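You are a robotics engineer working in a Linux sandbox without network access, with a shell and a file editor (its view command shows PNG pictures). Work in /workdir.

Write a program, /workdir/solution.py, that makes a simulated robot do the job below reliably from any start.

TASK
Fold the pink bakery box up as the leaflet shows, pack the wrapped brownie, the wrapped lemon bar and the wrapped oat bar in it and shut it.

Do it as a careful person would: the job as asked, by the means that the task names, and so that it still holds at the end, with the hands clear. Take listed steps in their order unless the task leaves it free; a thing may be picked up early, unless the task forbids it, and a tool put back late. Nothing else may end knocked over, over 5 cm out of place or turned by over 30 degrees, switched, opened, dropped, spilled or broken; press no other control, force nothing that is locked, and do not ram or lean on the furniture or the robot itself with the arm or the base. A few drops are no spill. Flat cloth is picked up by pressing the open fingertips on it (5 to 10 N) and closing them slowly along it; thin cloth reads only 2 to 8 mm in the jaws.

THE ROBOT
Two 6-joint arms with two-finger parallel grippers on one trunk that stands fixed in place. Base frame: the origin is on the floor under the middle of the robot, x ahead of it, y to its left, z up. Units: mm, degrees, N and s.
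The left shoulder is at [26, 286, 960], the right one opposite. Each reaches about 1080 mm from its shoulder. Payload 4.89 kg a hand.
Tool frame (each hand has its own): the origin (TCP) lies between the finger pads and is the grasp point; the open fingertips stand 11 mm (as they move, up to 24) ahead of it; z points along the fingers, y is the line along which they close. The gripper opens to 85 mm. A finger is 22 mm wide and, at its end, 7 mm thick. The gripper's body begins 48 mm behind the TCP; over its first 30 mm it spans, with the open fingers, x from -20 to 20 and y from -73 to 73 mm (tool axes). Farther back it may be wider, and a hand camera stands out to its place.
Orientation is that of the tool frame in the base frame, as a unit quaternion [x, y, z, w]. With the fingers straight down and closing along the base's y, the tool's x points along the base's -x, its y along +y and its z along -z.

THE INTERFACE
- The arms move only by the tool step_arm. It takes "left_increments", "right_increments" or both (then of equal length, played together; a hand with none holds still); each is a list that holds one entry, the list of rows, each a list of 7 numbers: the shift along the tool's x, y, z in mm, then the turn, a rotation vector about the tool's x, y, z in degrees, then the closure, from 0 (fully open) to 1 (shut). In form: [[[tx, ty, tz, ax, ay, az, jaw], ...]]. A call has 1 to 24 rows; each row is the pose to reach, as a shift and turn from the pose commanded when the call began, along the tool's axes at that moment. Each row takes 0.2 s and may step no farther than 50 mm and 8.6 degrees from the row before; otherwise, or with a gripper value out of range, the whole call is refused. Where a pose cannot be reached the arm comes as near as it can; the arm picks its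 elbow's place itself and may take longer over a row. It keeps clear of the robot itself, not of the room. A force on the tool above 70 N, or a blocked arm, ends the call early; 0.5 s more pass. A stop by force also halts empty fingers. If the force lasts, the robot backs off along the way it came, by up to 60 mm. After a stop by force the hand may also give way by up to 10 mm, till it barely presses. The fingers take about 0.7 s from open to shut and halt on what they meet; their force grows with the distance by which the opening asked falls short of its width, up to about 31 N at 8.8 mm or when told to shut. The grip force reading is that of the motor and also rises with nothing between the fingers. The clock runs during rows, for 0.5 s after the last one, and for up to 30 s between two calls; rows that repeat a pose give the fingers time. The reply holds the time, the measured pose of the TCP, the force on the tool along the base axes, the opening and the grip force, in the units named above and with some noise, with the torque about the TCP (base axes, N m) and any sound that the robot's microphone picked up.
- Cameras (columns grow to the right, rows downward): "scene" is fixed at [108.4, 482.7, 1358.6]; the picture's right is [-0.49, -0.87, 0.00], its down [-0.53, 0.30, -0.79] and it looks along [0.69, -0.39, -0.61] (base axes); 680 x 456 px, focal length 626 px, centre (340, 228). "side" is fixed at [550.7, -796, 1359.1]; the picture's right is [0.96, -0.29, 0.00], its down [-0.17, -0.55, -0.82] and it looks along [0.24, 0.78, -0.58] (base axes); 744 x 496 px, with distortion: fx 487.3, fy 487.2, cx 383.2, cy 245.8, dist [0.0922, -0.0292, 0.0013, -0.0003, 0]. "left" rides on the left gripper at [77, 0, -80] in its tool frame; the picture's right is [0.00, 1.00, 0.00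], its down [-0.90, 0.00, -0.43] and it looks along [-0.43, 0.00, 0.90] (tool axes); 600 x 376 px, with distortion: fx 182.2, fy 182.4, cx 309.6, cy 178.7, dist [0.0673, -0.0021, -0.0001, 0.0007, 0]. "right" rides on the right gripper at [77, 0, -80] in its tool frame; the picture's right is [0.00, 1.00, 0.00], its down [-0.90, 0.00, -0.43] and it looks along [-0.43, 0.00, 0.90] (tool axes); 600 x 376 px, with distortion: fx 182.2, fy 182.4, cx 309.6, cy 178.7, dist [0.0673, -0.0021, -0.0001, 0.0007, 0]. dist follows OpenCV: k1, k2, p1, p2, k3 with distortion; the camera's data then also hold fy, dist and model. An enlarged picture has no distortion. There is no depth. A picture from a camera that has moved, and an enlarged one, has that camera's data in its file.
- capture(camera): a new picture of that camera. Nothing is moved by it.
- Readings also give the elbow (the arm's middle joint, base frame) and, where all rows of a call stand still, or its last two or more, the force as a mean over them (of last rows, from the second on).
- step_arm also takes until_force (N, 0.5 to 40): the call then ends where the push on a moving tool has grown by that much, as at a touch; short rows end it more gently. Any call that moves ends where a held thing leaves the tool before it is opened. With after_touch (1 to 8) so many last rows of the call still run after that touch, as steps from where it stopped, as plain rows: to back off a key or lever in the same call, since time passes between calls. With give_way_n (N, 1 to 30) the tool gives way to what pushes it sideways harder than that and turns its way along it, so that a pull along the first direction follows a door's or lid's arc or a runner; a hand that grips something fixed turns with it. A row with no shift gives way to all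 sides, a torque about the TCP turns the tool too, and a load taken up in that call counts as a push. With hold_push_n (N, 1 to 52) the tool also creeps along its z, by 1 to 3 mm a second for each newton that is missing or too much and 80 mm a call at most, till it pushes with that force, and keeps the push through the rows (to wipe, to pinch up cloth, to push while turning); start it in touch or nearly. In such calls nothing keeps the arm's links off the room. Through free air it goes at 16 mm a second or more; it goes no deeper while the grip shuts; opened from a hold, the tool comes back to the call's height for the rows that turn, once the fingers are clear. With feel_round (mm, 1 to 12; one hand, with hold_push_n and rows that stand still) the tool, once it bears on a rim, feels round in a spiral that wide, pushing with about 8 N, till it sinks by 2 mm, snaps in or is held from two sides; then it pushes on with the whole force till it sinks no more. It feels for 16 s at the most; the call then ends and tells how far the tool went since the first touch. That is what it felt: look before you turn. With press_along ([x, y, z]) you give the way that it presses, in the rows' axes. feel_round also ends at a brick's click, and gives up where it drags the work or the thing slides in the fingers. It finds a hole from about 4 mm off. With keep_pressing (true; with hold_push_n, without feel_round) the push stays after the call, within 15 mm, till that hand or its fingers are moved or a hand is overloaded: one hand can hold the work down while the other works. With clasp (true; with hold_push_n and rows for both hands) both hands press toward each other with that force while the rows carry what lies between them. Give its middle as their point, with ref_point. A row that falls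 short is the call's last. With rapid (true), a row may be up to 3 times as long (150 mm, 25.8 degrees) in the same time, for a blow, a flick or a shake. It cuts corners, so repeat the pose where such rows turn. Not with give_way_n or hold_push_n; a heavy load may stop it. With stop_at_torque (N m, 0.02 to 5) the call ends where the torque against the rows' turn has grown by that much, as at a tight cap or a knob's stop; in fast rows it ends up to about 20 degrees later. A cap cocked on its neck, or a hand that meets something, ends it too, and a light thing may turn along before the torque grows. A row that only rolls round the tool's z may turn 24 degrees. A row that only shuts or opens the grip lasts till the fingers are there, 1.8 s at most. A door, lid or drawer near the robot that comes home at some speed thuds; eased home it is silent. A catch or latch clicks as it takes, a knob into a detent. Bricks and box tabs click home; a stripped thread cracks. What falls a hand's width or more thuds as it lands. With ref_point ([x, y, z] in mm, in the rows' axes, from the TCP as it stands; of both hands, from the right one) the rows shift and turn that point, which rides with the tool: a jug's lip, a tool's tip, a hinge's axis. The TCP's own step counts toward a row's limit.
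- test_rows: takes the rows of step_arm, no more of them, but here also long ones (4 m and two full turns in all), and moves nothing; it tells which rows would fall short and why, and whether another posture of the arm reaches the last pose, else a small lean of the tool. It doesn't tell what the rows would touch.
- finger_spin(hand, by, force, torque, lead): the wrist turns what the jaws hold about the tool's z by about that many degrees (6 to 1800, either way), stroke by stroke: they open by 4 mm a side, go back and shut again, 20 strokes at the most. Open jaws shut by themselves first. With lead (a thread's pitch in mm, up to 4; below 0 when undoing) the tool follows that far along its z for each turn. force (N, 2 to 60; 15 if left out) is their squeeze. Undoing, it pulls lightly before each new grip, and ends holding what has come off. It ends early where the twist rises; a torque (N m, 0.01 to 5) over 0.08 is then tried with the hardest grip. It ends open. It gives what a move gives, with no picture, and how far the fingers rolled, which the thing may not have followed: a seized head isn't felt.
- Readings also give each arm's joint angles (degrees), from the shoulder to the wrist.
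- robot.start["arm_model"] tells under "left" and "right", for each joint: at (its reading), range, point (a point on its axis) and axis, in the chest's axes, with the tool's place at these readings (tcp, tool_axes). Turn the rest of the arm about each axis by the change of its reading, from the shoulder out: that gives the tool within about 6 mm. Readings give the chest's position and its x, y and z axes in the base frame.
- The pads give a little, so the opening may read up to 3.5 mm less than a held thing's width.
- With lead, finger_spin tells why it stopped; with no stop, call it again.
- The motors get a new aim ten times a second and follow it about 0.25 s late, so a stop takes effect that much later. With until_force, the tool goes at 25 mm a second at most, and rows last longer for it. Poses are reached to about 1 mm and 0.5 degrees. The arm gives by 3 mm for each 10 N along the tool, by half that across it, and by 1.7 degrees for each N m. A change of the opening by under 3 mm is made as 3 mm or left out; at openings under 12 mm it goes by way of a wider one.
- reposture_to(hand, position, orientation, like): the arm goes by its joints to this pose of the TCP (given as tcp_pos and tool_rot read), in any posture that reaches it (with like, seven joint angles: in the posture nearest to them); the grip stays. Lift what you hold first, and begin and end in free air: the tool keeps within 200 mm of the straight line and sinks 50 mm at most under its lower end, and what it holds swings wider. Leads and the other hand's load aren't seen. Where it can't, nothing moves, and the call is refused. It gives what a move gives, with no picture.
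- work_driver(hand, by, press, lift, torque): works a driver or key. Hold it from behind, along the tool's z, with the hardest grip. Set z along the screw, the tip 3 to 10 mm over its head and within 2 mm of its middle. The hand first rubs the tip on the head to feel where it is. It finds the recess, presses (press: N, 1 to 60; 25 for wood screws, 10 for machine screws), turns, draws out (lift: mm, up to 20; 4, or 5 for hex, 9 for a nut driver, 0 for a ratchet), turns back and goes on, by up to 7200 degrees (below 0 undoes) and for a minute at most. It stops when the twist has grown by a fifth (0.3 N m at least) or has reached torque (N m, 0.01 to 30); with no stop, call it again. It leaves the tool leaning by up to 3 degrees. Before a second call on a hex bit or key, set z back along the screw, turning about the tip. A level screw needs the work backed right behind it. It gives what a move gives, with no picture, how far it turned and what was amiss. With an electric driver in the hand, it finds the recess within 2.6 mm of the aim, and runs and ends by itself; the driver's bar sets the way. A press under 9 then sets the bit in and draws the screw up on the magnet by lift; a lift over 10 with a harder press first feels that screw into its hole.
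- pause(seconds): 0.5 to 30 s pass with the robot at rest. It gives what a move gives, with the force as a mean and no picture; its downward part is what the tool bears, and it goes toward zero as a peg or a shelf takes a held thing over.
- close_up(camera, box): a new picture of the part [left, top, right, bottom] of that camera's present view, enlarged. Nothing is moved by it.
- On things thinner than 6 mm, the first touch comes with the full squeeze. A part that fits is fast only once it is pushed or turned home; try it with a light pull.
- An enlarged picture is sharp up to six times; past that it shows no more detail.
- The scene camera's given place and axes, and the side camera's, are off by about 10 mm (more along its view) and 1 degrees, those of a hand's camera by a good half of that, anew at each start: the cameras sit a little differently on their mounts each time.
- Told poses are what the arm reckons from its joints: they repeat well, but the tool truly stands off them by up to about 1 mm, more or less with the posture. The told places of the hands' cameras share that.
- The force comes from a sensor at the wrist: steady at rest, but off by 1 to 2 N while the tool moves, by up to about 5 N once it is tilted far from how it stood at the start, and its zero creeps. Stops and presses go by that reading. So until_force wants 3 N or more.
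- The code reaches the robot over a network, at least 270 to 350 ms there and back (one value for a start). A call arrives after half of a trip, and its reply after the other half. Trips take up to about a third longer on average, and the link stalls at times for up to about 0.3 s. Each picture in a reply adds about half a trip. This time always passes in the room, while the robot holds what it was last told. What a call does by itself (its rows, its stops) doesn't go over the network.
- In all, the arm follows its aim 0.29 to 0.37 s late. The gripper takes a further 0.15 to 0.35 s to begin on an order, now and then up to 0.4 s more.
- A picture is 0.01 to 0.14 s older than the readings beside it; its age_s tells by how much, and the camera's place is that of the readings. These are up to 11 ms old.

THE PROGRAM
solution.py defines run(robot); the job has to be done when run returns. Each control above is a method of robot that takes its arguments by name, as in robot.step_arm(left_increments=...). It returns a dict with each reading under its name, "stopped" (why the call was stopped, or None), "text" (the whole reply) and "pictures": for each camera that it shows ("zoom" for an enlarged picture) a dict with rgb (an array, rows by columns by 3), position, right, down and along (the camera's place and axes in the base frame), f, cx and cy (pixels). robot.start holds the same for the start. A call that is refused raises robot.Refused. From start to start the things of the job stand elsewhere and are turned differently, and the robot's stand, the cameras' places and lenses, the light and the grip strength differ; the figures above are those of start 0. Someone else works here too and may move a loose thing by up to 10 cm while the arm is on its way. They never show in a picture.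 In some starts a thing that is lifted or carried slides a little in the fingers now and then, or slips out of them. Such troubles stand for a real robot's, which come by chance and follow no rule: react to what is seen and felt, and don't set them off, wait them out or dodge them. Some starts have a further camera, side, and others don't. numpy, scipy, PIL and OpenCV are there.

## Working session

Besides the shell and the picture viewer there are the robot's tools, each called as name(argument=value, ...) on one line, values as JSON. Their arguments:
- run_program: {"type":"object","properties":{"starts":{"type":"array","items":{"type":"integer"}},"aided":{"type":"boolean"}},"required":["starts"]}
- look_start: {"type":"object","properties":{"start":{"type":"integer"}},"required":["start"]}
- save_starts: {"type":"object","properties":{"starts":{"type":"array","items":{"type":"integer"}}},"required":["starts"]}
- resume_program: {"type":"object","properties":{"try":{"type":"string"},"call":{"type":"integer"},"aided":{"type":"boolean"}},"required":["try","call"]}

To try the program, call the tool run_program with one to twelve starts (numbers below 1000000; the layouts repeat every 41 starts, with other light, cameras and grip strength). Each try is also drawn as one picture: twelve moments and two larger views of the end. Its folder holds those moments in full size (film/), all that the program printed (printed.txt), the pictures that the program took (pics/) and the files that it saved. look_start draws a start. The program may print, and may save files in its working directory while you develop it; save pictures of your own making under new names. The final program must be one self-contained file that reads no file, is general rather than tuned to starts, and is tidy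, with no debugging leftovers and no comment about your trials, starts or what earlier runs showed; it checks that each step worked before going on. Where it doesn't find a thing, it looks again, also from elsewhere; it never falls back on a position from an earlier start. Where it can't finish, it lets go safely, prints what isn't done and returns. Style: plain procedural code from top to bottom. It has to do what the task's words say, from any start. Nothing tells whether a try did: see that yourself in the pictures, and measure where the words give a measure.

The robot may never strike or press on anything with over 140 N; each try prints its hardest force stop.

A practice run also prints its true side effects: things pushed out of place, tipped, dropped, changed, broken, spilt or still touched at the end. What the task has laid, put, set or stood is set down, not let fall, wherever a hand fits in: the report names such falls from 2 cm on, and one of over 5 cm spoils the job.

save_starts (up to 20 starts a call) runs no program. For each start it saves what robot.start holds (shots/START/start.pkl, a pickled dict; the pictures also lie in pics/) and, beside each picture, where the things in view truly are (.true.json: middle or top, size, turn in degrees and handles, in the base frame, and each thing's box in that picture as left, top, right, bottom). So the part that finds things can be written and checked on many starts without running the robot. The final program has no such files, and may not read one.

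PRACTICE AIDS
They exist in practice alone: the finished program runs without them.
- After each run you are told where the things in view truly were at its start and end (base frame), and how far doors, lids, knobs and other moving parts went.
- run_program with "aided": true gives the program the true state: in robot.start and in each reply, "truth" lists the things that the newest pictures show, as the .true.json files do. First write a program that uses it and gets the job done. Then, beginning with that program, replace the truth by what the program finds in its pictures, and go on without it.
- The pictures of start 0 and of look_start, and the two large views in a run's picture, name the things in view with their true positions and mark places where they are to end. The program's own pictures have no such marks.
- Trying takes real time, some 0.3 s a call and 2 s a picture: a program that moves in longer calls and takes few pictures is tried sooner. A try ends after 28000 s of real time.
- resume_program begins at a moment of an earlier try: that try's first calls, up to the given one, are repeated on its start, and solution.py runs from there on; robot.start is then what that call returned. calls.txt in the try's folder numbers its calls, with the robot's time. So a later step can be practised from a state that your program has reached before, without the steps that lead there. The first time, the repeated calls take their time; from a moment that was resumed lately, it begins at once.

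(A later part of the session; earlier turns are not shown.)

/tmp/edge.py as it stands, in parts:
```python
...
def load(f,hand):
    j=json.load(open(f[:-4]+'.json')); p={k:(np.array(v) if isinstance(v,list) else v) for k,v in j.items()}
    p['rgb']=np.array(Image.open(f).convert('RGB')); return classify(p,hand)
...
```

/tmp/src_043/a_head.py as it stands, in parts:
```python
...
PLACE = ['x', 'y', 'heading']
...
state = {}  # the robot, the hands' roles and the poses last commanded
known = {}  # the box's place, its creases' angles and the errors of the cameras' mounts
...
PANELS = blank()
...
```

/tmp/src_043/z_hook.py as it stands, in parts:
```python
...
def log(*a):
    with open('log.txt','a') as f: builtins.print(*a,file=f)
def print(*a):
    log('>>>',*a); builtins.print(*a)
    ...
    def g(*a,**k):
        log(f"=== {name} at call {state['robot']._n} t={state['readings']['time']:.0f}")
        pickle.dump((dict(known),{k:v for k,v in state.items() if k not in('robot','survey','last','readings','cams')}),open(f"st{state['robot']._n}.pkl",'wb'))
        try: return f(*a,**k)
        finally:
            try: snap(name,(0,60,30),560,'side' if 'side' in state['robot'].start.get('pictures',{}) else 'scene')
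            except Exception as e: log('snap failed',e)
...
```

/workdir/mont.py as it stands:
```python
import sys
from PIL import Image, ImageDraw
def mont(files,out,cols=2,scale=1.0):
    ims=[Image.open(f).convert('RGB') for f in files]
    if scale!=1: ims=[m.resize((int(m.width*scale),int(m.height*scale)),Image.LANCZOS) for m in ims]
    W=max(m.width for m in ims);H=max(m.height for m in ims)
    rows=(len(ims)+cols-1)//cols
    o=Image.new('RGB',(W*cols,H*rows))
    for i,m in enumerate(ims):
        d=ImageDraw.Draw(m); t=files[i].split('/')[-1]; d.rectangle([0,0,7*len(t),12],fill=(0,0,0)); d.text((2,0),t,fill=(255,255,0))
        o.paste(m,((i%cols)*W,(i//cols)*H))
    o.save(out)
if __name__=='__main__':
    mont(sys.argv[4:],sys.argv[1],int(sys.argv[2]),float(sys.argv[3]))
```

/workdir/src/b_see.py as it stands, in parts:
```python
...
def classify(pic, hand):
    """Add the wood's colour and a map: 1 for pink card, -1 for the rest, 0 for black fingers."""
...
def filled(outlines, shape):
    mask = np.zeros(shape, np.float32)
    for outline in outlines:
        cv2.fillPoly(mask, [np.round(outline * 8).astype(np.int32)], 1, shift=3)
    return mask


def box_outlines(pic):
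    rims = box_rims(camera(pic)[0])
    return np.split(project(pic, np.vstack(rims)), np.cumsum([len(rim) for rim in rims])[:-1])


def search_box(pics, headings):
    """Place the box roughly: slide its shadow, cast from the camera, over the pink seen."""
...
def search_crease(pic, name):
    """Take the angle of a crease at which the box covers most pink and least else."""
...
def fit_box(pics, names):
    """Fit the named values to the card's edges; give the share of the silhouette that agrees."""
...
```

```bash
cd /workdir && cat > /tmp/prystat.py <<'EOF'
import re,sys,glob,numpy as np
rows=[]
for f in sorted(glob.glob('runs/04[0-9]_*/log.txt')+glob.glob('runs/03[5-9]_*/log.txt')):
    L=[l for l in open(f)]; stage=''; i=0
    P=re.compile(r'\[\d+ \d+s (\w+)\] ([LR])\[([-\d.]+),([-\d.]+),([-\d.]+)\].*?F=\[([-\d.]+),([-\d.]+),([-\d.]+)\] g=([\d.]+)/([\d.]+)')
    R=[(P.match(l),l) for l in L]
    for i,(m,l) in enumerate(R):
        if l.startswith('==='): stage=l.split()[1]
        if m and m[1]=='pry' and float(m[5])>30:
            a,b=R[i-1][0],R[i-2][0]
            if not(a and b): continue
            u,v=float(a[3]),float(a[4])
            k=0 if abs(u)>60 else 1
            name={'fold_sides':'side','fold_wings':'wing'}.get(stage,stage)+('' if k else ' near' if u<0 else ' far')
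            ang=re.findall(r'\b(?:[LR]S|[LR]LW|LF|IW|WT|FW)=(-?\d+)',l+R[i+1][1]+R[i+2][1]+R[i+3][1])
            ok=any(int(x)>10 for x in ang)
            j=i-2
            while R[j-1][0] and R[j-1][0][1]=='pry' and float(R[j-1][0][5])<30: j-=1
            rows.append((name,ok,abs(float(a[6+k])),float(a[8]),abs(float(a[3+k])-float(b[3+k])),float(R[j][0][5]),float(b[3+k]),float(a[9]),(i-j)//4,f[5:-8]))
import collections
for n in sorted({r[0] for r in rows}):
    rr=[r for r in rows if r[0]==n]; g=np.array([r[2:8] for r in rr if r[1]])
    print(n,len(rr),'ok F',np.percentile(g[:,0],[0,10,50,100]).round(1),'adv',np.percentile(g[:,2],[0,50,90,100]).round(1),'multi',sum(r[8]>1 for r in rr))
    for r in rr:
        if not r[1] or r[2]<10: print('   ','ok ' if r[1] else 'BAD','F=%.1f Fz=%.1f adv=%.1f table=%.1f felt=%.1f g=%.1f n=%d %s'%r[2:])
EOF
python3 /tmp/prystat.py; grep -E "pin\]|pause\]|^fit#" runs/047_start79/log.txt | sed -n '7,16p' | cut -c1-120
```

```text
fold_front 37 ok F [ 8.9  9.3  9.8 11.5] adv [0.3 0.8 1.1 1.2] multi 0
    ok  F=9.5 Fz=1.0 adv=0.9 table=1.9 felt=-174.5 g=47.5 n=1 036_start7
    ok  F=9.6 Fz=2.8 adv=0.9 table=1.7 felt=-174.5 g=47.5 n=1 037_start7
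    ok  F=9.3 Fz=1.6 adv=0.3 table=1.5 felt=-173.8 g=46.1 n=1 038_start1
    ok  F=9.9 Fz=0.6 adv=0.9 table=2.2 felt=-174.2 g=47.3 n=1 038_start12
    ok  F=9.9 Fz=0.7 adv=1.0 table=2.1 felt=-173.1 g=47.2 n=1 038_start13
    ok  F=8.9 Fz=1.8 adv=0.9 table=2.2 felt=-173.9 g=46.7 n=1 038_start16
    ok  F=9.7 Fz=3.2 adv=1.1 table=3.2 felt=-174.7 g=47.5 n=1 038_start2
    ok  F=9.8 Fz=1.3 adv=0.8 table=2.7 felt=-174.7 g=46.0 n=1 038_start35
    ok  F=9.3 Fz=0.8 adv=0.8 table=2.1 felt=-174.5 g=47.9 n=1 038_start5
    ok  F=9.2 Fz=1.0 adv=1.1 table=2.0 felt=-175.4 g=46.8 n=1 038_start9
    ok  F=9.5 Fz=0.5 adv=0.9 table=2.5 felt=-174.3 g=46.4 n=1 043_start14
    ok  F=9.9 Fz=1.9 adv=1.1 table=2.2 felt=-173.7 g=47.2 n=1 043_start4
    ok  F=9.6 Fz=2.6 adv=0.9 table=1.9 felt=-174.6 g=47.5 n=1 043_start7
    ok  F=9.5 Fz=2.7 adv=0.6 table=2.0 felt=-173.6 g=46.8 n=1 046_start58
    ok  F=8.9 Fz=0.5 adv=0.8 table=2.5 felt=-174.2 g=46.8 n=1 047_start103
    ok  F=9.3 Fz=1.1 adv=0.6 table=2.9 felt=-174.2 g=46.5 n=1 047_start63
    ok  F=9.2 Fz=0.8 adv=0.7 table=2.4 felt=-173.8 g=46.7 n=1 047_start67
    ok  F=9.4 Fz=-0.8 adv=0.8 table=2.0 felt=-173.8 g=47.6 n=1 047_start68
    ok  F=9.7 Fz=-0.1 adv=1.1 table=2.4 felt=-174.5 g=47.2 n=1 047_start69
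    ok  F=9.3 Fz=-1.0 adv=1.0 table=2.2 felt=-174.1 g=47.2 n=1 047_start71
    ok  F=9.7 Fz=1.2 adv=0.6 table=2.3 felt=-174.6 g=46.4 n=1 047_start74
    ok  F=9.8 Fz=1.1 adv=0.6 table=2.0 felt=-173.6 g=46.8 n=1 047_start80
side far 39 ok F [12.6 13.4 14.3 16.8] adv [0.9 1.7 2.2 2.5] multi 3
side near 50 ok F [ 5.9 10.8 12.  15.8] adv [1.2 2.2 2.7 6. ] multi 5
    BAD F=14.3 Fz=8.2 adv=2.2 table=1.9 felt=-129.7 g=49.3 n=3 045_start62
    BAD F=14.7 Fz=3.1 adv=1.0 table=1.3 felt=-130.7 g=47.2 n=1 045_start78
    BAD F=14.8 Fz=2.4 adv=0.8 table=1.5 felt=-130.6 g=46.8 n=1 046_start78
    BAD F=10.4 Fz=2.6 adv=2.7 table=2.5 felt=-121.3 g=47.2 n=1 047_start103
    BAD F=14.3 Fz=2.6 adv=0.8 table=0.6 felt=-130.5 g=47.7 n=1 047_start119
    BAD F=15.8 Fz=4.1 adv=1.1 table=0.0 felt=-129.7 g=47.6 n=1 047_start63
    BAD F=9.9 Fz=2.6 adv=3.3 table=3.0 felt=-119.8 g=46.5 n=1 047_start63
    BAD F=13.1 Fz=9.3 adv=1.8 table=1.6 felt=-129.2 g=49.6 n=2 047_start68
    ok  F=6.5 Fz=4.5 adv=6.0 table=-1.3 felt=-123.2 g=45.9 n=1 047_start77
    BAD F=5.6 Fz=3.6 adv=4.8 table=-0.7 felt=-121.2 g=45.5 n=1 047_start79
    BAD F=6.5 Fz=4.4 adv=4.6 table=-0.7 felt=-121.3 g=45.5 n=1 047_start79
    BAD F=5.9 Fz=3.6 adv=5.2 table=0.0 felt=-121.3 g=43.2 n=1 047_start79
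    ok  F=5.9 Fz=6.1 adv=5.7 table=-0.4 felt=-122.7 g=46.7 n=1 047_start79
stand_back_wall 34 ok F [12.5 12.6 13.8 15.7] adv [0.8 1.3 1.7 2. ] multi 0
wing far 34 ok F [12.4 13.5 14.6 17.4] adv [1.  1.5 1.9 2. ] multi 5
wing near 35 ok F [11.7 12.3 13.4 16.3] adv [0.9 1.5 2.1 3.1] multi 0
    BAD F=14.8 Fz=2.4 adv=0.8 table=1.9 felt=-117.6 g=46.7 n=1 046_start51
[27 68s pin] L[20.3,30.5,7.7] F=[-0.6,0.6,2.4] g=45.3/0.0  
[28 71s pin] L[21.4,30.2,7.1] F=[-6.8,3.9,34.4] g=46.7/9.6  
[40 115s pause] L[23.8,30.5,6.8] F=[-1.5,3.1,33.4] g=46.5/8.8 R[-40.4,-24.9,22.9] F=[0.4,-0.8,0.5] g=26.9/0.1  
[46 128s pin] L[-19.6,30.0,8.1] F=[-0.5,0.5,0.4] g=43.9/0.0  
[47 130s pin] L[-18.8,29.7,6.9] F=[-5.9,3.3,35.7] g=46.5/8.6  
[60 173s pause] L[-18.8,29.6,7.0] F=[-5.2,0.8,35.4] g=46.0/7.5 R[43.4,-25.0,27.6] F=[7.5,-0.4,7.8] g=25.5/3.4  RBE=-28 R
fit#[11] q=0.67 [704.6, -109.1, 89.5] err=[0.6, -0.1, -0.5]   
fit#[11] q=0.88 [704.9, -109.1, 89.6] err=[0.9, -0.1, -0.4] {'near side': -4, 'far side': 84}  
fit#[12] q=0.86 [681.9, -103.5, 89.9] err=[0.9, -0.5, -0.1]   
fit#[12] q=0.87 [681.9, -103.5, 89.9] err=[0.9, -0.5, -0.1]   
```

```bash
cd /workdir && sed -n '/=== shut_lid/,$p' runs/047_start67/log.txt | grep -E "^fit|===|>>>|pause" | cut -c1-190; sed -n '/=== shut_lid/,$p' runs/047_start68/log.txt | grep -E "^fit|===|>>>|pause" | cut -c1-190; grep -h "{'lid'" runs/04[37]*/log.txt | sed -E "s/.*q=([0-9.]+).*'lid': ([0-9]+).*/\1:\2/" | tr '\n' ' '; a=$(ls runs/047_start67/f*.jpg | tail -3 | head -1); python3 mont.py /tmp/m.png 2 0.5 runs/047_start68/f47.jpg runs/047_start68/f49.jpg $a runs/047_start79/f51.jpg
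```

```text
=== shut_lid at call 371 t=986
[389 1051s pause] L[1.0,48.5,39.7] F=[0.2,0.4,2.3] g=85.3/0.7 R[0.2,-51.6,55.6] F=[0.5,0.5,-0.4] g=0.0/19.1  
fit#[50] q=0.62 [709.6, -116.2, 89.6] err=[1.6, 0.8, 0.6]   
fit#[50] q=0.61 [709.9, -117.3, 89.4] err=[1.9, -0.3, 0.4] {'lid': 88}  
fit#[51] q=0.61 [711.8, -119.0, 88.8] err=[3.8, -2.0, -0.2]   
fit#[51] q=0.60 [712.0, -119.0, 88.9] err=[4.0, -2.0, -0.1] {'lid': 91}  
fit#[52] q=0.80 [710.3, -116.0, 89.2] err=[2.3, 1.0, 0.2]   
fit#[52] q=0.74 [710.6, -115.0, 89.1] err=[2.6, 2.0, 0.1] {'lid': 82}  
=== shut_lid at call 398 t=1065
>>> a pose is out of reach.
fit#[54] q=0.54 [709.8, -117.6, 89.1] err=[1.8, -0.6, 0.1]   
fit#[54] q=0.56 [709.7, -117.6, 89.2] err=[1.7, -0.6, 0.2] {'lid': 81}  
fit#[55] q=0.49 [711.6, -114.8, 89.3] err=[3.6, 2.2, 0.3]   
fit#[55] q=0.58 [712.4, -114.6, 89.7] err=[4.4, 2.4, 0.7] {'lid': 86}  
fit#[56] q=0.78 [710.7, -115.1, 89.1] err=[2.7, 1.9, 0.1]   
fit#[56] q=0.76 [710.8, -115.3, 89.1] err=[2.8, 1.7, 0.1] {'lid': 82}  
=== shut_lid at call 409 t=1084
>>> a pose is out of reach.
fit#[58] q=0.52 [709.9, -117.2, 89.3] err=[1.9, -0.2, 0.3]   
fit#[58] q=0.57 [709.9, -117.4, 89.2] err=[1.9, -0.4, 0.2] {'lid': 89}  
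fit#[59] q=0.55 [711.3, -117.9, 88.7] err=[3.3, -0.9, -0.3]   
fit#[59] q=0.66 [713.0, -118.6, 89.2] err=[5.0, -1.6, 0.2] {'lid': 90}  
>>> The box is folded, packed and shut.
=== shut_lid at call 404 t=1051
[422 1119s pause] L[-1.1,46.2,39.9] F=[0.9,1.7,0.9] g=85.2/0.8 R[0.3,-52.5,55.1] F=[-0.1,0.4,-0.8] g=0.0/10.1  LF=88 BW=89 L=92
fit#[47] q=0.82 [731.6, -110.1, 90.2] err=[0.6, 0.9, 0.2]   
fit#[47] q=0.78 [731.7, -108.2, 90.4] err=[0.7, 2.8, 0.4] {'lid': 77}  
=== shut_lid at call 428 t=1130
[446 1190s pause] L[-1.6,46.3,40.0] F=[0.9,0.6,0.8] g=84.8/0.5 R[1.2,-52.3,55.1] F=[-0.3,0.5,-1.0] g=0.0/16.3  
fit#[49] q=0.74 [731.2, -110.6, 90.5] err=[0.2, 0.4, 0.5]   
fit#[49] q=0.72 [731.1, -110.8, 90.5] err=[0.1, 0.2, 0.5] {'lid': 88}  
>>> The box is folded, packed and shut.
0.74:88 0.81:88 0.88:88 0.87:85 0.91:88 0.78:88 0.88:88 0.87:88 0.79:91 0.67:88 0.92:87 0.67:88 0.84:87 0.61:88 0.60:91 0.74:82 0.56:81 0.58:86 0.76:82 0.57:89 0.66:90 0.78:77 0.72:88 0.75:87 0.79:88 0.81:87 0.89:87 0.87:87 0.61:88 0.60:90 0.81:92 0.86:88 
```

View /tmp/m.png

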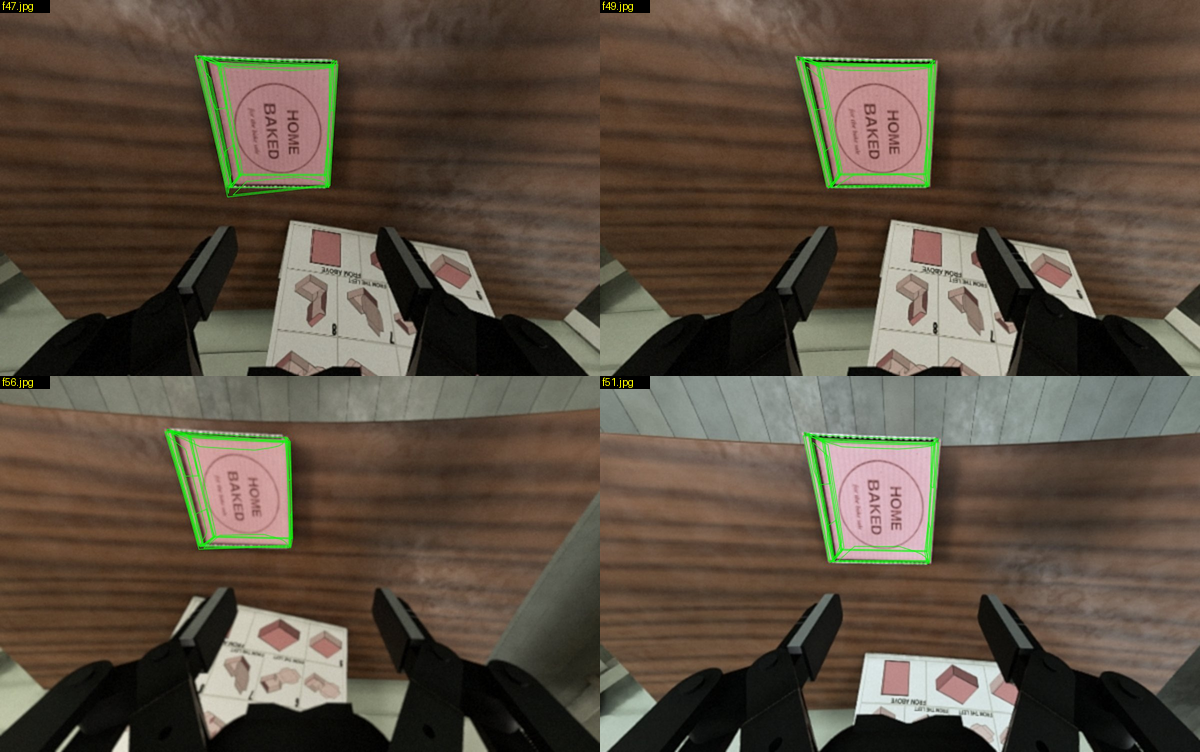

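```bash
cd /workdir && sed -n '/=== shut_lid at call 398/,/>>>/p' runs/047_start67/log.txt | cut -c1-200; sed -n '/=== shut_lid at call 428/,/pause/p' runs/047_start68/log.txt | cut -c1-150 | head -6
cat > /tmp/looktest.py <<'EOF'
import sys,glob,pickle,re,numpy as np
from multiprocessing import Pool
ns={}
exec(''.join(open(f).read() for f in sorted(glob.glob('/workdir/src/[a-y]_*.py'))),ns)
globals().update({k:v for k,v in ns.items() if not k.startswith('__')})
def job(a):
    f,creases,truth=a
    p,hand,k,mir,tr,wh=pickle.load(open(f,'rb')); known.clear(); known.update(k); state['mirror']=mir
    pic=classify(p,hand)
    search_box([pic], known['heading'] + np.arange(-36, 37, 3)); fit_box([pic], PLACE); base=dict(known)
    qa=fit_box([pic],PLACE+creases); A=[round(known[n]) for n in creases]
    known.update(base)
    for n in creases: search_crease(pic,n)
    qb=fit_box([pic],PLACE+creases); B=[round(known[n]) for n in creases]
    return f,creases,[round(base[n]) for n in creases],qa,A,qb,B
jobs=[]
for lg in sorted(glob.glob('runs/04[3-7]_*/log.txt')):
    for l in open(lg):
        m=re.match(r"fit#\[(\d+)\].*(\{.*\})",l)
        if m: jobs.append((lg[:-7]+'c%02d.pkl'%int(m[1]),list(eval(m[2])),None))
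with Pool(8) as P: R=P.map(job,jobs)
print(len(R))
pickle.dump(R,open('/tmp/lt.pkl','wb'))
for f,c,E,qa,A,qb,B in R:
    if qa>qb-0.02 and np.abs(np.subtract(A,B)).max()>5: print(f[5:],c,'exp',E,'A %.2f'%qa,A,'B %.2f'%qb,B)
EOF
nproc; OMP_NUM_THREADS=1 python3 /tmp/looktest.py
```

```text
=== shut_lid at call 398 t=1065
[399 1069s travel] L[-53.7,167.7,209.8] e=[-1,49,0] F=[-0.5,5.0,0.5] g=45.1/0.4 left hand out of reach, approached as far as the arm can: ro 
snap shut_lid 
>>> a pose is out of reach.
=== shut_lid at call 428 t=1130
[431 1140s pin] R[0.4,-87.6,56.6] F=[0.0,0.6,0.8] g=44.9/0.1  
[432 1142s pin] R[1.9,-89.2,52.9] F=[-2.5,-2.0,22.7] g=47.6/4.8  
[435 1154s shut_lid] L[-1.1,55.2,76.7] F=[1.6,-1.0,0.3] g=84.8/0.1  
[438 1160s shut_lid] R[0.6,-137.6,96.8] F=[-0.7,1.0,-1.6] g=0.0/16.5  
[439 1162s shut_lid] L[-1.2,48.9,64.0] F=[1.4,-0.8,0.6] g=84.8/0.1  
2
235
043_start23/c21.pkl ['back wall', 'flap'] exp [10, 30] A 0.93 [8, 24] B 0.94 [8, 38]
043_start24/c21.pkl ['back wall', 'flap'] exp [10, 30] A 0.95 [7, 26] B 0.95 [7, 19]
043_start29/c26.pkl ['back wall', 'flap'] exp [10, 30] A 0.97 [8, 27] B 0.96 [8, 34]
043_start35/c26.pkl ['back wall', 'flap'] exp [10, 30] A 0.93 [9, 24] B 0.94 [8, 38]
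043_start4/c21.pkl ['back wall', 'flap'] exp [10, 30] A 0.96 [8, 24] B 0.95 [8, 42]
043_start4/c23.pkl ['back wall', 'near wing', 'far wing'] exp [8, 82, 82] A 0.87 [8, 94, 94] B 0.86 [8, 109, 98]
043_start4/c25.pkl ['back wall', 'flap'] exp [8, 58] A 0.90 [8, 49] B 0.88 [8, 34]
043_start6/c21.pkl ['back wall', 'flap'] exp [10, 30] A 0.93 [9, 25] B 0.92 [8, 39]
043_start6/c23.pkl ['back wall', 'near wing', 'far wing'] exp [8, 82, 82] A 0.87 [9, 94, 92] B 0.89 [9, 94, 99]
043_start7/c25.pkl ['back wall', 'flap'] exp [10, 30] A 0.90 [9, 26] B 0.88 [8, 37]
046_start51/c21.pkl ['back wall', 'flap'] exp [10, 30] A 0.93 [7, 28] B 0.92 [7, 21]
046_start58/c25.pkl ['back wall', 'near wing', 'far wing'] exp [8, 82, 82] A 0.88 [9, 94, 90] B 0.88 [9, 96, 96]
047_start67/c17.pkl ['back wall', 'flap'] exp [10, 30] A 0.94 [7, 28] B 0.90 [7, 20]
047_start67/c19.pkl ['back wall', 'near wing', 'far wing'] exp [7, 82, 82] A 0.87 [7, 94, 100] B 0.82 [7, 103, 102]
047_start67/c52.pkl ['lid'] exp [90] A 0.82 [90] B 0.74 [82]
047_start67/c58.pkl ['lid'] exp [82] A 0.73 [76] B 0.57 [89]
047_start68/c25.pkl ['back wall', 'flap'] exp [10, 30] A 0.95 [9, 21] B 0.95 [8, 29]
047_start68/c47.pkl ['lid'] exp [90] A 0.77 [88] B 0.78 [77]
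047_start69/c27.pkl ['back wall', 'flap'] exp [10, 30] A 0.96 [8, 26] B 0.94 [8, 38]
047_start71/c25.pkl ['back wall', 'flap'] exp [10, 30] A 0.93 [9, 26] B 0.92 [8, 41]
047_start74/c25.pkl ['back wall', 'flap'] exp [10, 30] A 0.89 [8, 23] B 0.88 [8, 38]
047_start75/c25.pkl ['back wall', 'flap'] exp [10, 30] A 0.93 [8, 23] B 0.93 [8, 34]
047_start77/c17.pkl ['back wall', 'flap'] exp [10, 30] A 0.94 [9, 25] B 0.93 [8, 41]
```

```bash
cd /workdir && cat > /tmp/lidmap.py <<'EOF'
import sys,glob,pickle,re,numpy as np
from PIL import Image
ns={}
exec(''.join(open(f).read() for f in sorted(glob.glob('/workdir/src/[a-y]_*.py'))),ns)
globals().update({k:v for k,v in ns.items() if not k.startswith('__')})
out=[]
for f in ['047_start68/c47','047_start67/c52','047_start67/c58']:
    p,hand,k,mir,tr,wh=pickle.load(open('runs/'+f+'.pkl','rb')); known.clear(); known.update(k); state['mirror']=mir
    pic=classify(p,hand); known['lid']=90
    search_box([pic], known['heading'] + np.arange(-36, 37, 3)); fit_box([pic], PLACE)
    cs=[]
    for a in (60,68,76,80,84,88,92,96):
        known['lid']=a; cs.append(int((filled(box_outlines(pic), pic['pink'].shape) * pic['pink']).sum()))
    print(f,cs,{n:round(v) for n,v in known.items() if n in PANELS})
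    im=((pic['pink']+1)*120).astype(np.uint8); out.append(np.dstack([im]*3)[20:240,120:420])
Image.fromarray(np.hstack(out)).save('/tmp/m.png')
EOF
python3 /tmp/lidmap.py
```

```text
047_start68/c47 [12377, 13548, 14612, 14623, 14766, 14849, 14843, 14825] {'base': 0, 'front wall': 89, 'wall top': 90, 'inner wall': 90, 'back wall': 90, 'lid': 96, 'flap': 90, 'near side': 89, 'near wing': 93, 'near front ear': 87, 'near back ear': 87, 'far side': 89, 'far wing': 90, 'far front ear': 87, 'far back ear': 87}
047_start67/c52 [9453, 10342, 11356, 11894, 11816, 11867, 11867, 11867] {'base': 0, 'front wall': 89, 'wall top': 90, 'inner wall': 90, 'back wall': 90, 'lid': 96, 'flap': 90, 'near side': 89, 'near wing': 103, 'near front ear': 87, 'near back ear': 87, 'far side': 89, 'far wing': 102, 'far front ear': 87, 'far back ear': 87}
047_start67/c58 [12072, 13154, 14288, 14391, 14472, 14548, 14537, 14531] {'base': 0, 'front wall': 89, 'wall top': 90, 'inner wall': 90, 'back wall': 90, 'lid': 96, 'flap': 90, 'near side': 89, 'near wing': 103, 'near front ear': 87, 'near back ear': 87, 'far side': 89, 'far wing': 102, 'far front ear': 87, 'far back ear': 87}
```

View /tmp/m.png

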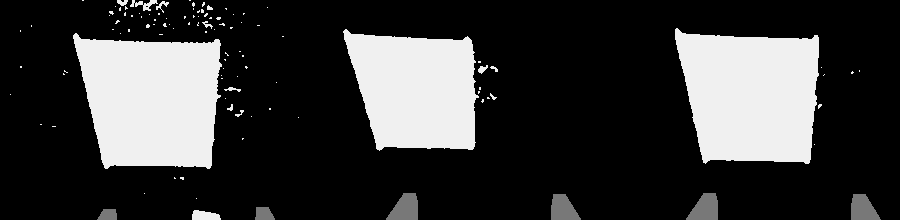

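```bash
cd /workdir && cat > /tmp/lidmap.py <<'EOF'
import sys,glob,pickle,re,numpy as np
ns={}
exec(''.join(open(f).read() for f in sorted(glob.glob('/workdir/src/[a-y]_*.py'))),ns)
globals().update({k:v for k,v in ns.items() if not k.startswith('__')})
for lg in sorted(glob.glob('runs/04[37]_*/log.txt')):
  for l in open(lg):
    m=re.match(r"fit#\[(\d+)\].*\{'lid': (\d+)",l)
    if not m: continue
    f=lg[:-7]+'c%02d.pkl'%int(m[1])
    p,hand,k,mir,tr,wh=pickle.load(open(f,'rb')); known.clear(); known.update(k); state['mirror']=mir
    pic=classify(p,hand); known['lid']=90
    search_box([pic], known['heading'] + np.arange(-36, 37, 3)); fit_box([pic], PLACE)
    search_crease(pic,'lid'); s=known['lid']
    known['lid']=90; shut=cv2.dilate(filled(box_outlines(pic), pic['pink'].shape),np.ones((5,5)))
    o=[]
    for a in (70,78):
        known['lid']=a; ex=(filled(box_outlines(pic), pic['pink'].shape)>shut); o.append('%d:%.2f'%(ex.sum(),(pic['pink'][ex]>0).mean()))
    print(f[5:-4],m[2],'search',s,*o)
EOF
python3 /tmp/lidmap.py | column -c 200
```

```text
bash: column: command not found
Exception ignored on flushing sys.stdout:
BrokenPipeError: [Errno 32] Broken pipe
```

```bash
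cd /workdir; ls; wc -l src/*.py; cat src/a_head.py src/b_see.py
```

```text
__pycache__
col.py
col2.py
dev
ed.py
geo.py
good_043.py
gr.py
last.sh
lay.py
lg.sh
mk.sh
mkr.py
mock.py
mont.py
off.py
outl.py
pics
rect.py
runs
shots
solution.py
src
start0
tb.py
tb2.py
tv.py
tv2.py
  136 src/a_head.py
  197 src/b_see.py
  210 src/c_move.py
  334 src/d_bars.py
  246 src/e_fold.py
  129 src/f_pack.py
   68 src/y_run.py
  101 src/z_hook.py
 1421 total
"""Fold the pink bakery box, pack the three wrapped bars in it and shut it.

Box coordinates: the origin is on the table under the middle of the base; u runs away
from the robot, v toward the lid, z up.  The "front" hand works at the front wall's end
of the blank, the "back" hand at the lid's end.  Units are mm, degrees and N.
"""
from contextlib import suppress

import cv2
import numpy as np
from scipy.spatial.transform import Rotation

HANDS = ('left', 'right')
X, Y, Z = np.eye(3)
U, V = X, Y
TABLE = 740.0
SIDES = {'near': -1, 'far': 1}
PLACE = ['x', 'y', 'heading']
STILL = (None, None, None)
LANES = np.arange(-86, 87, 2)  # strips of the box's floor, by their u

state = {}  # the robot, the hands' roles and the poses last commanded
known = {}  # the box's place, its creases' angles and the errors of the cameras' mounts


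class Missed(Exception):
    """A try at a step went wrong; look and try again."""


class Stuck(Exception):
    """The job cannot go on."""


# ---------------------------------------------------------------- geometry

def vec(*values):
    return np.array(values, float)


def unit(vector):
    return vector / np.linalg.norm(vector)


def turn(axis, degrees):
    return Rotation.from_rotvec(unit(axis) * np.radians(degrees)).as_matrix()


def bearing(degrees):
    return vec(np.cos(np.radians(degrees)), np.sin(np.radians(degrees)), 0)


def wrap(degrees, period=360):
    return (degrees + period / 2) % period - period / 2


def box_place():
    return vec(*(known[name] for name in PLACE))


def box_frame(place=None):
    """The box's origin and axes.  They are mirrored where the lid lies to the right."""
    x, y, heading = box_place() if place is None else place
    along = bearing(heading)
    return vec(x, y, TABLE), np.column_stack([state['mirror'] * np.cross(along, Z), along, Z])


def to_world(points, place=None):
    origin, axes = box_frame(place)
    return origin + np.asarray(points, float) @ axes.T


def to_box(points, place=None):
    origin, axes = box_frame(place)
    return (np.asarray(points, float) - origin) @ axes


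# ---------------------------------------------------------------- the blank

def panel(parent, crease, outward, corners):
    """A flat panel: its crease's middle, the way it sticks out and points round its rim."""
    rim = [np.linspace(a, b, max(2, int(np.hypot(*np.subtract(b, a)) / 7)), endpoint=False)
           for a, b in zip(corners, corners[1:] + corners[:1])]
    rim = np.vstack(rim)
    return {'parent': parent, 'crease': vec(*crease, 1.5), 'out': outward,
            'rim': np.column_stack([rim, np.full(len(rim), 1.5)])}


def blank():
    def strip(parent, start, end, width, end_width):
        corners = [(-width, start), (width, start), (end_width, end), (-end_width, end)]
        return panel(parent, (0, start), np.sign(end - start) * V, corners)

    panels = {
        'base': strip(None, -86.6, 86.6, 91.4, 91.4),
        'front wall': strip('base', -86.6, -139.6, 93, 93),
        'wall top': strip('front wall', -139.6, -146.3, 89, 89),
        'inner wall': strip('wall top', -146.3, -197, 89, 86),
        'back wall': strip('base', 86.6, 139.6, 91.4, 91.4),
        'lid': strip('back wall', 139.6, 302.7, 87.1, 87.1),
        'flap': strip('lid', 302.7, 347, 82, 70),
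    }
    side = [(91.4, -84.7), (144.7, -84.7), (144.7, 84.7), (91.4, 84.7)]
    ear = [(94.7, 83.2), (143, 83.2), (143, 125), (133, 144), (94.7, 144)]
    wing = [(87.1, 144), (96, 145.5), (106, 152), (116, 165), (131.5, 193), (131.5, 278),
            (87.1, 295)]
    for name, s in SIDES.items():
        panels[f'{name} side'] = panel('base', (s * 91.4, -25), s * U,
                                       [(s * u, v) for u, v in side])
        panels[f'{name} wing'] = panel('lid', (s * 87.1, 245), s * U,
                                       [(s * u, v) for u, v in wing])
        for end, t in (('front', -1), ('back', 1)):
            panels[f'{name} {end} ear'] = panel(f'{name} side', (s * 91.4, t * 83.2), t * V,
                                                [(s * u, t * v) for u, v in ear])
    return panels


PANELS = blank()


def box_rims(eye=None):
    """Each panel's rim as the box is now folded; with an eye, that of the face it sees."""
    origin, axes = box_frame()
    placed, rims = {None: (axes, origin)}, []
    for name, part in PANELS.items():
        axes, origin = placed[part['parent']]
        if known[name]:
            fold = turn(np.cross(part['out'], Z), known[name])
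            axes, origin = axes @ fold, origin + axes @ (part['crease'] - fold @ part['crease'])
        placed[name] = axes, origin
        rim = origin + part['rim'] @ axes.T
        if eye is not None:
            rim = rim + 1.5 * axes[:, 2] * np.sign((eye - rim[0]) @ axes[:, 2])
        rims.append(rim)
    return rims


# ---------------------------------------------------------------- seeing

def mount(hand):
    """The names of a hand camera's three shifts and three turns."""
    return [f'{hand} {kind} {axis}' for kind in ('shift', 'turn') for axis in 'xyz']


def classify(pic, hand):
    """Add the wood's colour and a map: 1 for pink card, -1 for the rest, 0 for black fingers."""
    smooth = cv2.GaussianBlur(pic['rgb'].astype(np.float32), (0, 0), 1.0)
    red, green, blue = np.moveaxis(np.log(smooth + 8), 2, 0)
    magenta, warmth, lit = red + blue - 2 * green, red - blue, smooth[..., 0] > 45
    wood = lit & (warmth >= np.percentile(warmth[lit], 75))
    colour = np.median(smooth[wood], axis=0)
    black = (smooth[..., 0] < 0.36 * colour[0]).astype(np.uint8)
    black = cv2.dilate(cv2.erode(black, np.ones((7, 7))), np.ones((13, 13)))
    pink = np.where(magenta > np.median(magenta[wood]) + 0.11, 1, -1) * (black == 0)
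    return dict(pic, hand=hand, smooth=smooth, wood=colour, pink=pink.astype(np.float32))


def capture(hand):
    return classify(state['robot'].capture(camera=hand)['pictures'][hand], hand)


def camera(pic):
    """A picture's place and axes, corrected for its camera's mount."""
    error = vec(*(known[name] for name in mount(pic['hand'])))
    axes = np.column_stack([pic['right'], pic['down'], pic['along']])
    return (pic['position'] + axes @ error[:3],
            axes @ Rotation.from_rotvec(np.radians(error[3:])).as_matrix())


def project(pic, points):
    eye, axes = camera(pic)
    seen = (points - eye) @ axes
    x, y = np.moveaxis(seen[..., :2] / np.maximum(seen[..., 2:], 1), -1, 0)
    k1, k2, p1, p2, k3 = pic.get('dist', np.zeros(5))
    r2 = np.minimum(x * x + y * y, 6)
    gain = 1 + r2 * (k1 + r2 * (k2 + r2 * k3))
    x, y = (x * gain + 2 * p1 * x * y + p2 * (r2 + 2 * x * x),
            y * gain + 2 * p2 * x * y + p1 * (r2 + 2 * y * y))
    pixels = np.stack([pic['f'] * x + pic['cx'], pic.get('fy', pic['f']) * y + pic['cy']], -1)
    return np.clip(pixels - 0.5, -3000, 3000)


def sample(image, pixels):
    return cv2.remap(image, pixels.astype(np.float32), None, cv2.INTER_LINEAR)


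def grid(middle, half_x, half_y, step, height):
    """Points of a level plane: x grows with the column, y with the row."""
    x, y = np.meshgrid(np.arange(-half_x, half_x + 1, step), np.arange(-half_y, half_y + 1, step))
    return np.dstack([middle[0] + x, middle[1] + y, np.full(x.shape, TABLE + height)])


def filled(outlines, shape):
    mask = np.zeros(shape, np.float32)
    for outline in outlines:
        cv2.fillPoly(mask, [np.round(outline * 8).astype(np.int32)], 1, shift=3)
    return mask


def box_outlines(pic):
    rims = box_rims(camera(pic)[0])
    return np.split(project(pic, np.vstack(rims)), np.cumsum([len(rim) for rim in rims])[:-1])


def search_box(pics, headings):
    """Place the box roughly: slide its shadow, cast from the camera, over the pink seen."""
    step, half = 5, 90
    plane = grid((750, 0), 300 + step * half, 450 + step * half, step, 3)
    seen = sum(sample(pic['pink'], project(pic, plane)) for pic in pics)
    eye, best = camera(pics[0])[0], (-np.inf,)
    for known['heading'] in headings:
        shadows = [eye + (rim - eye) * (eye[2] - TABLE - 3) / (eye[2] - rim[:, 2:])
                   for rim in box_rims()]
        shape = filled([(s[:, :2] - box_place()[:2]) / step + half for s in shadows],
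                       (2 * half + 1, 2 * half + 1))
        pattern = 2 * shape - cv2.dilate(shape, np.ones((7, 7)))
        _, score, _, (col, row) = cv2.minMaxLoc(cv2.matchTemplate(seen, pattern, cv2.TM_CCORR))
        best = max(best, (score, *plane[row + half, col + half, :2], known['heading']))
    known.update(zip(PLACE, best[1:]))


def search_crease(pic, name):
    """Take the angle of a crease at which the box covers most pink and least else."""
    expected, best = known[name], (-np.inf,)
    for known[name] in range(0, 121, 4):
        cover = (filled(box_outlines(pic), pic['pink'].shape) * pic['pink']).sum()
        best = max(best, (cover - 0.5 * abs(known[name] - expected), known[name]))
    known[name] = best[1]


def match_edges(pic, reach):
    """Pair points of the box's silhouette with the card's edge within `reach` pixels."""
    outlines = box_outlines(pic)
    normals = []
    for outline in outlines:
        along = np.roll(outline, -1, 0) - np.roll(outline, 1, 0)
        outward = np.sign(cv2.contourArea(outline.astype(np.float32), True))
        normals.append(outward * along[:, ::-1] * (1, -1))
    points, normals = np.vstack(outlines), np.vstack(normals)
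    normals /= np.linalg.norm(normals, axis=1, keepdims=True) + 1e-9
    offsets = np.arange(-reach - 3, reach + 3.1, 0.5)
    lines = points[:, None] + offsets[:, None] * normals[:, None]
    model = sample(filled(outlines, pic['pink'].shape), lines)
    pink, colour = sample(pic['pink'], lines), sample(pic['smooth'], lines)
    visible = ((model[:, (offsets >= 1.5) & (offsets <= 5)].max(1) == 0)
               & (model[:, offsets == -2.5][:, 0] > 0.9)
               & (np.abs(pink[:, np.abs(offsets) <= 4]).max(1) > 0.9)
               & ((pink[:, np.abs(offsets) <= 4] == 0).sum(1) == 0))
    index, edges = [], []
    for i in np.flatnonzero(visible):
        drop = np.convolve(pink[i], [-1] * 6 + [0] + [1] * 6, 'valid') / 12
        k = np.argmax(drop - 0.01 * np.abs(offsets[6:-6]))
        if drop[k] > 0.6:
            run = colour[i, k:k + 13] - colour[i, k + 12]
            share = np.clip(run @ run[0] / (run[0] @ run[0] + 1e-9), 0, 1)
            index.append(i)
            edges.append(points[i] + normals[i] * (offsets[k] + 0.5 * share.sum() - 0.25))
    return index, np.reshape(edges, (-1, 2)), normals[index], visible.sum()


def fit_box(pics, names):
    """Fit the named values to the card's edges; give the share of the silhouette that agrees."""
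    def misfit():
        return np.concatenate([((np.vstack(box_outlines(pic))[index] - edges) * normals).sum(1)
                               for pic, (index, edges, normals, _) in zip(pics, matches)])

    spread = vec(*(0.5 if ' turn ' in name else 5 if ' shift ' in name else 10 for name in names))
    start = vec(*(known[name] for name in names))
    for reach in (10, 7, 5, 3, 3, 3):
        matches = [match_edges(pic, reach) for pic in pics]
        errors, slopes = misfit(), []
        for name in names:
            known[name] += 0.05
            slopes.append((misfit() - errors) / 0.05)
            known[name] -= 0.05
        slopes, now = np.array(slopes), vec(*(known[name] for name in names))
        weighted = slopes / (1 + (errors * 4 / reach) ** 2)
        change = np.linalg.solve(weighted @ slopes.T + np.diag(4 / spread ** 2),
                                 weighted @ errors + 4 * (now - start) / spread ** 2)
        known.update(zip(names, now - change))
    return (np.abs(misfit()) < 1.5).sum() / max(40, sum(match[3] for match in matches))


def bar_corners(bar, margin=0):
    along, across = bearing(bar[2]) * (50 + margin), bearing(bar[2] + 90) * (20 + margin)
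    return vec(bar[0], bar[1], TABLE) + [along + across, along - across, -along - across,
                                         across - along]


def match_outline(shade, seen, step):
    """For each point of a top view: how well a bar's outline fits there, and at what heading."""
    half, headings, scores = 56 // step, np.arange(0, 180, 2), []
    slopes = np.stack(np.gradient(shade, step, axis=(1, 0)), -1)
    canvas = np.zeros((2 * half + 1, 2 * half + 1), np.float32)
    for heading in headings:
        corners = np.round(8 * (bar_corners((0, 0, heading))[:, :2] / step + half)).astype(int)
        scores.append(0)
        for k, weight in enumerate((1 / 3, 2 / 3)):  # the ends, then the sides
            pair = [corners[[k, k + 1]], corners[[k + 2, k - 1]]]
            lines = cv2.polylines(canvas.copy(), pair, False, 1, shift=3)
            edges = np.linalg.norm(slopes @ bearing(heading + 90 * k)[:2], axis=2) / 0.06
            scores[-1] += weight * cv2.filter2D(np.tanh(edges) * seen, -1, lines / lines.sum())
    return np.max(scores, axis=0), headings[np.argmax(scores, axis=0)]


def find_bars(pic, middle, half_x, half_y):
    """The bars (x, y, heading) that lie flat: outlines round a bright band, on wood or card."""
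    step, edge = 2, 38
    plane = grid(middle, half_x + step * edge, half_y + step * edge, step, 17)
    pixels = project(pic, plane)
    colour, pink = sample(pic['smooth'], pixels), sample(pic['pink'], pixels)
    red, green, blue = np.moveaxis(np.log((colour + 8) / (pic['wood'] + 8)), 2, 0)
    fingers = (pink == 0) & (pixels[..., 1] > 320 - 1.7 * np.abs(pixels[..., 0] - pic['cx']))
    seen = cv2.erode((~fingers & (colour[..., 0] > 0)).astype(np.uint8), np.ones((5, 5)))
    wood = (pink < 0) & (blue - red < 0.42)
    ground = cv2.medianBlur(np.where(wood, colour[..., 1], pic['wood'][1]).astype(np.uint8), 75)
    bright = (pink < 0) & (colour[..., 1] + 8 > 1.42 * (ground + 8.0))
    bright = cv2.morphologyEx(bright.astype(np.float32), cv2.MORPH_CLOSE, np.ones((5, 5)))
    scores, headings = match_outline(np.dstack([green, 2 * (blue - red)]), seen, step)
    scores *= cv2.blur(bright, (11, 11))
    bars = []
    while scores.max() > 0.6:
        spot = np.unravel_index(scores.argmax(), scores.shape)
        bar = vec(*plane[spot][:2], headings[spot])
        inner, outer = (filled([(bar_corners(bar, margin) - plane[0, 0])[:, :2] / step],
                               wood.shape) > 0 for margin in (10, 26))
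        ring = outer & ~inner
        score = scores[spot] - 0.5 * ((seen == 0) | (pink < 0) & ~wood)[ring].mean()
        if score > 0.6 and (np.abs(bar[:2] - middle[:2]) < (half_x, half_y)).all():
            bars.append(bar)
        scores[inner] = 0
    return bars
```

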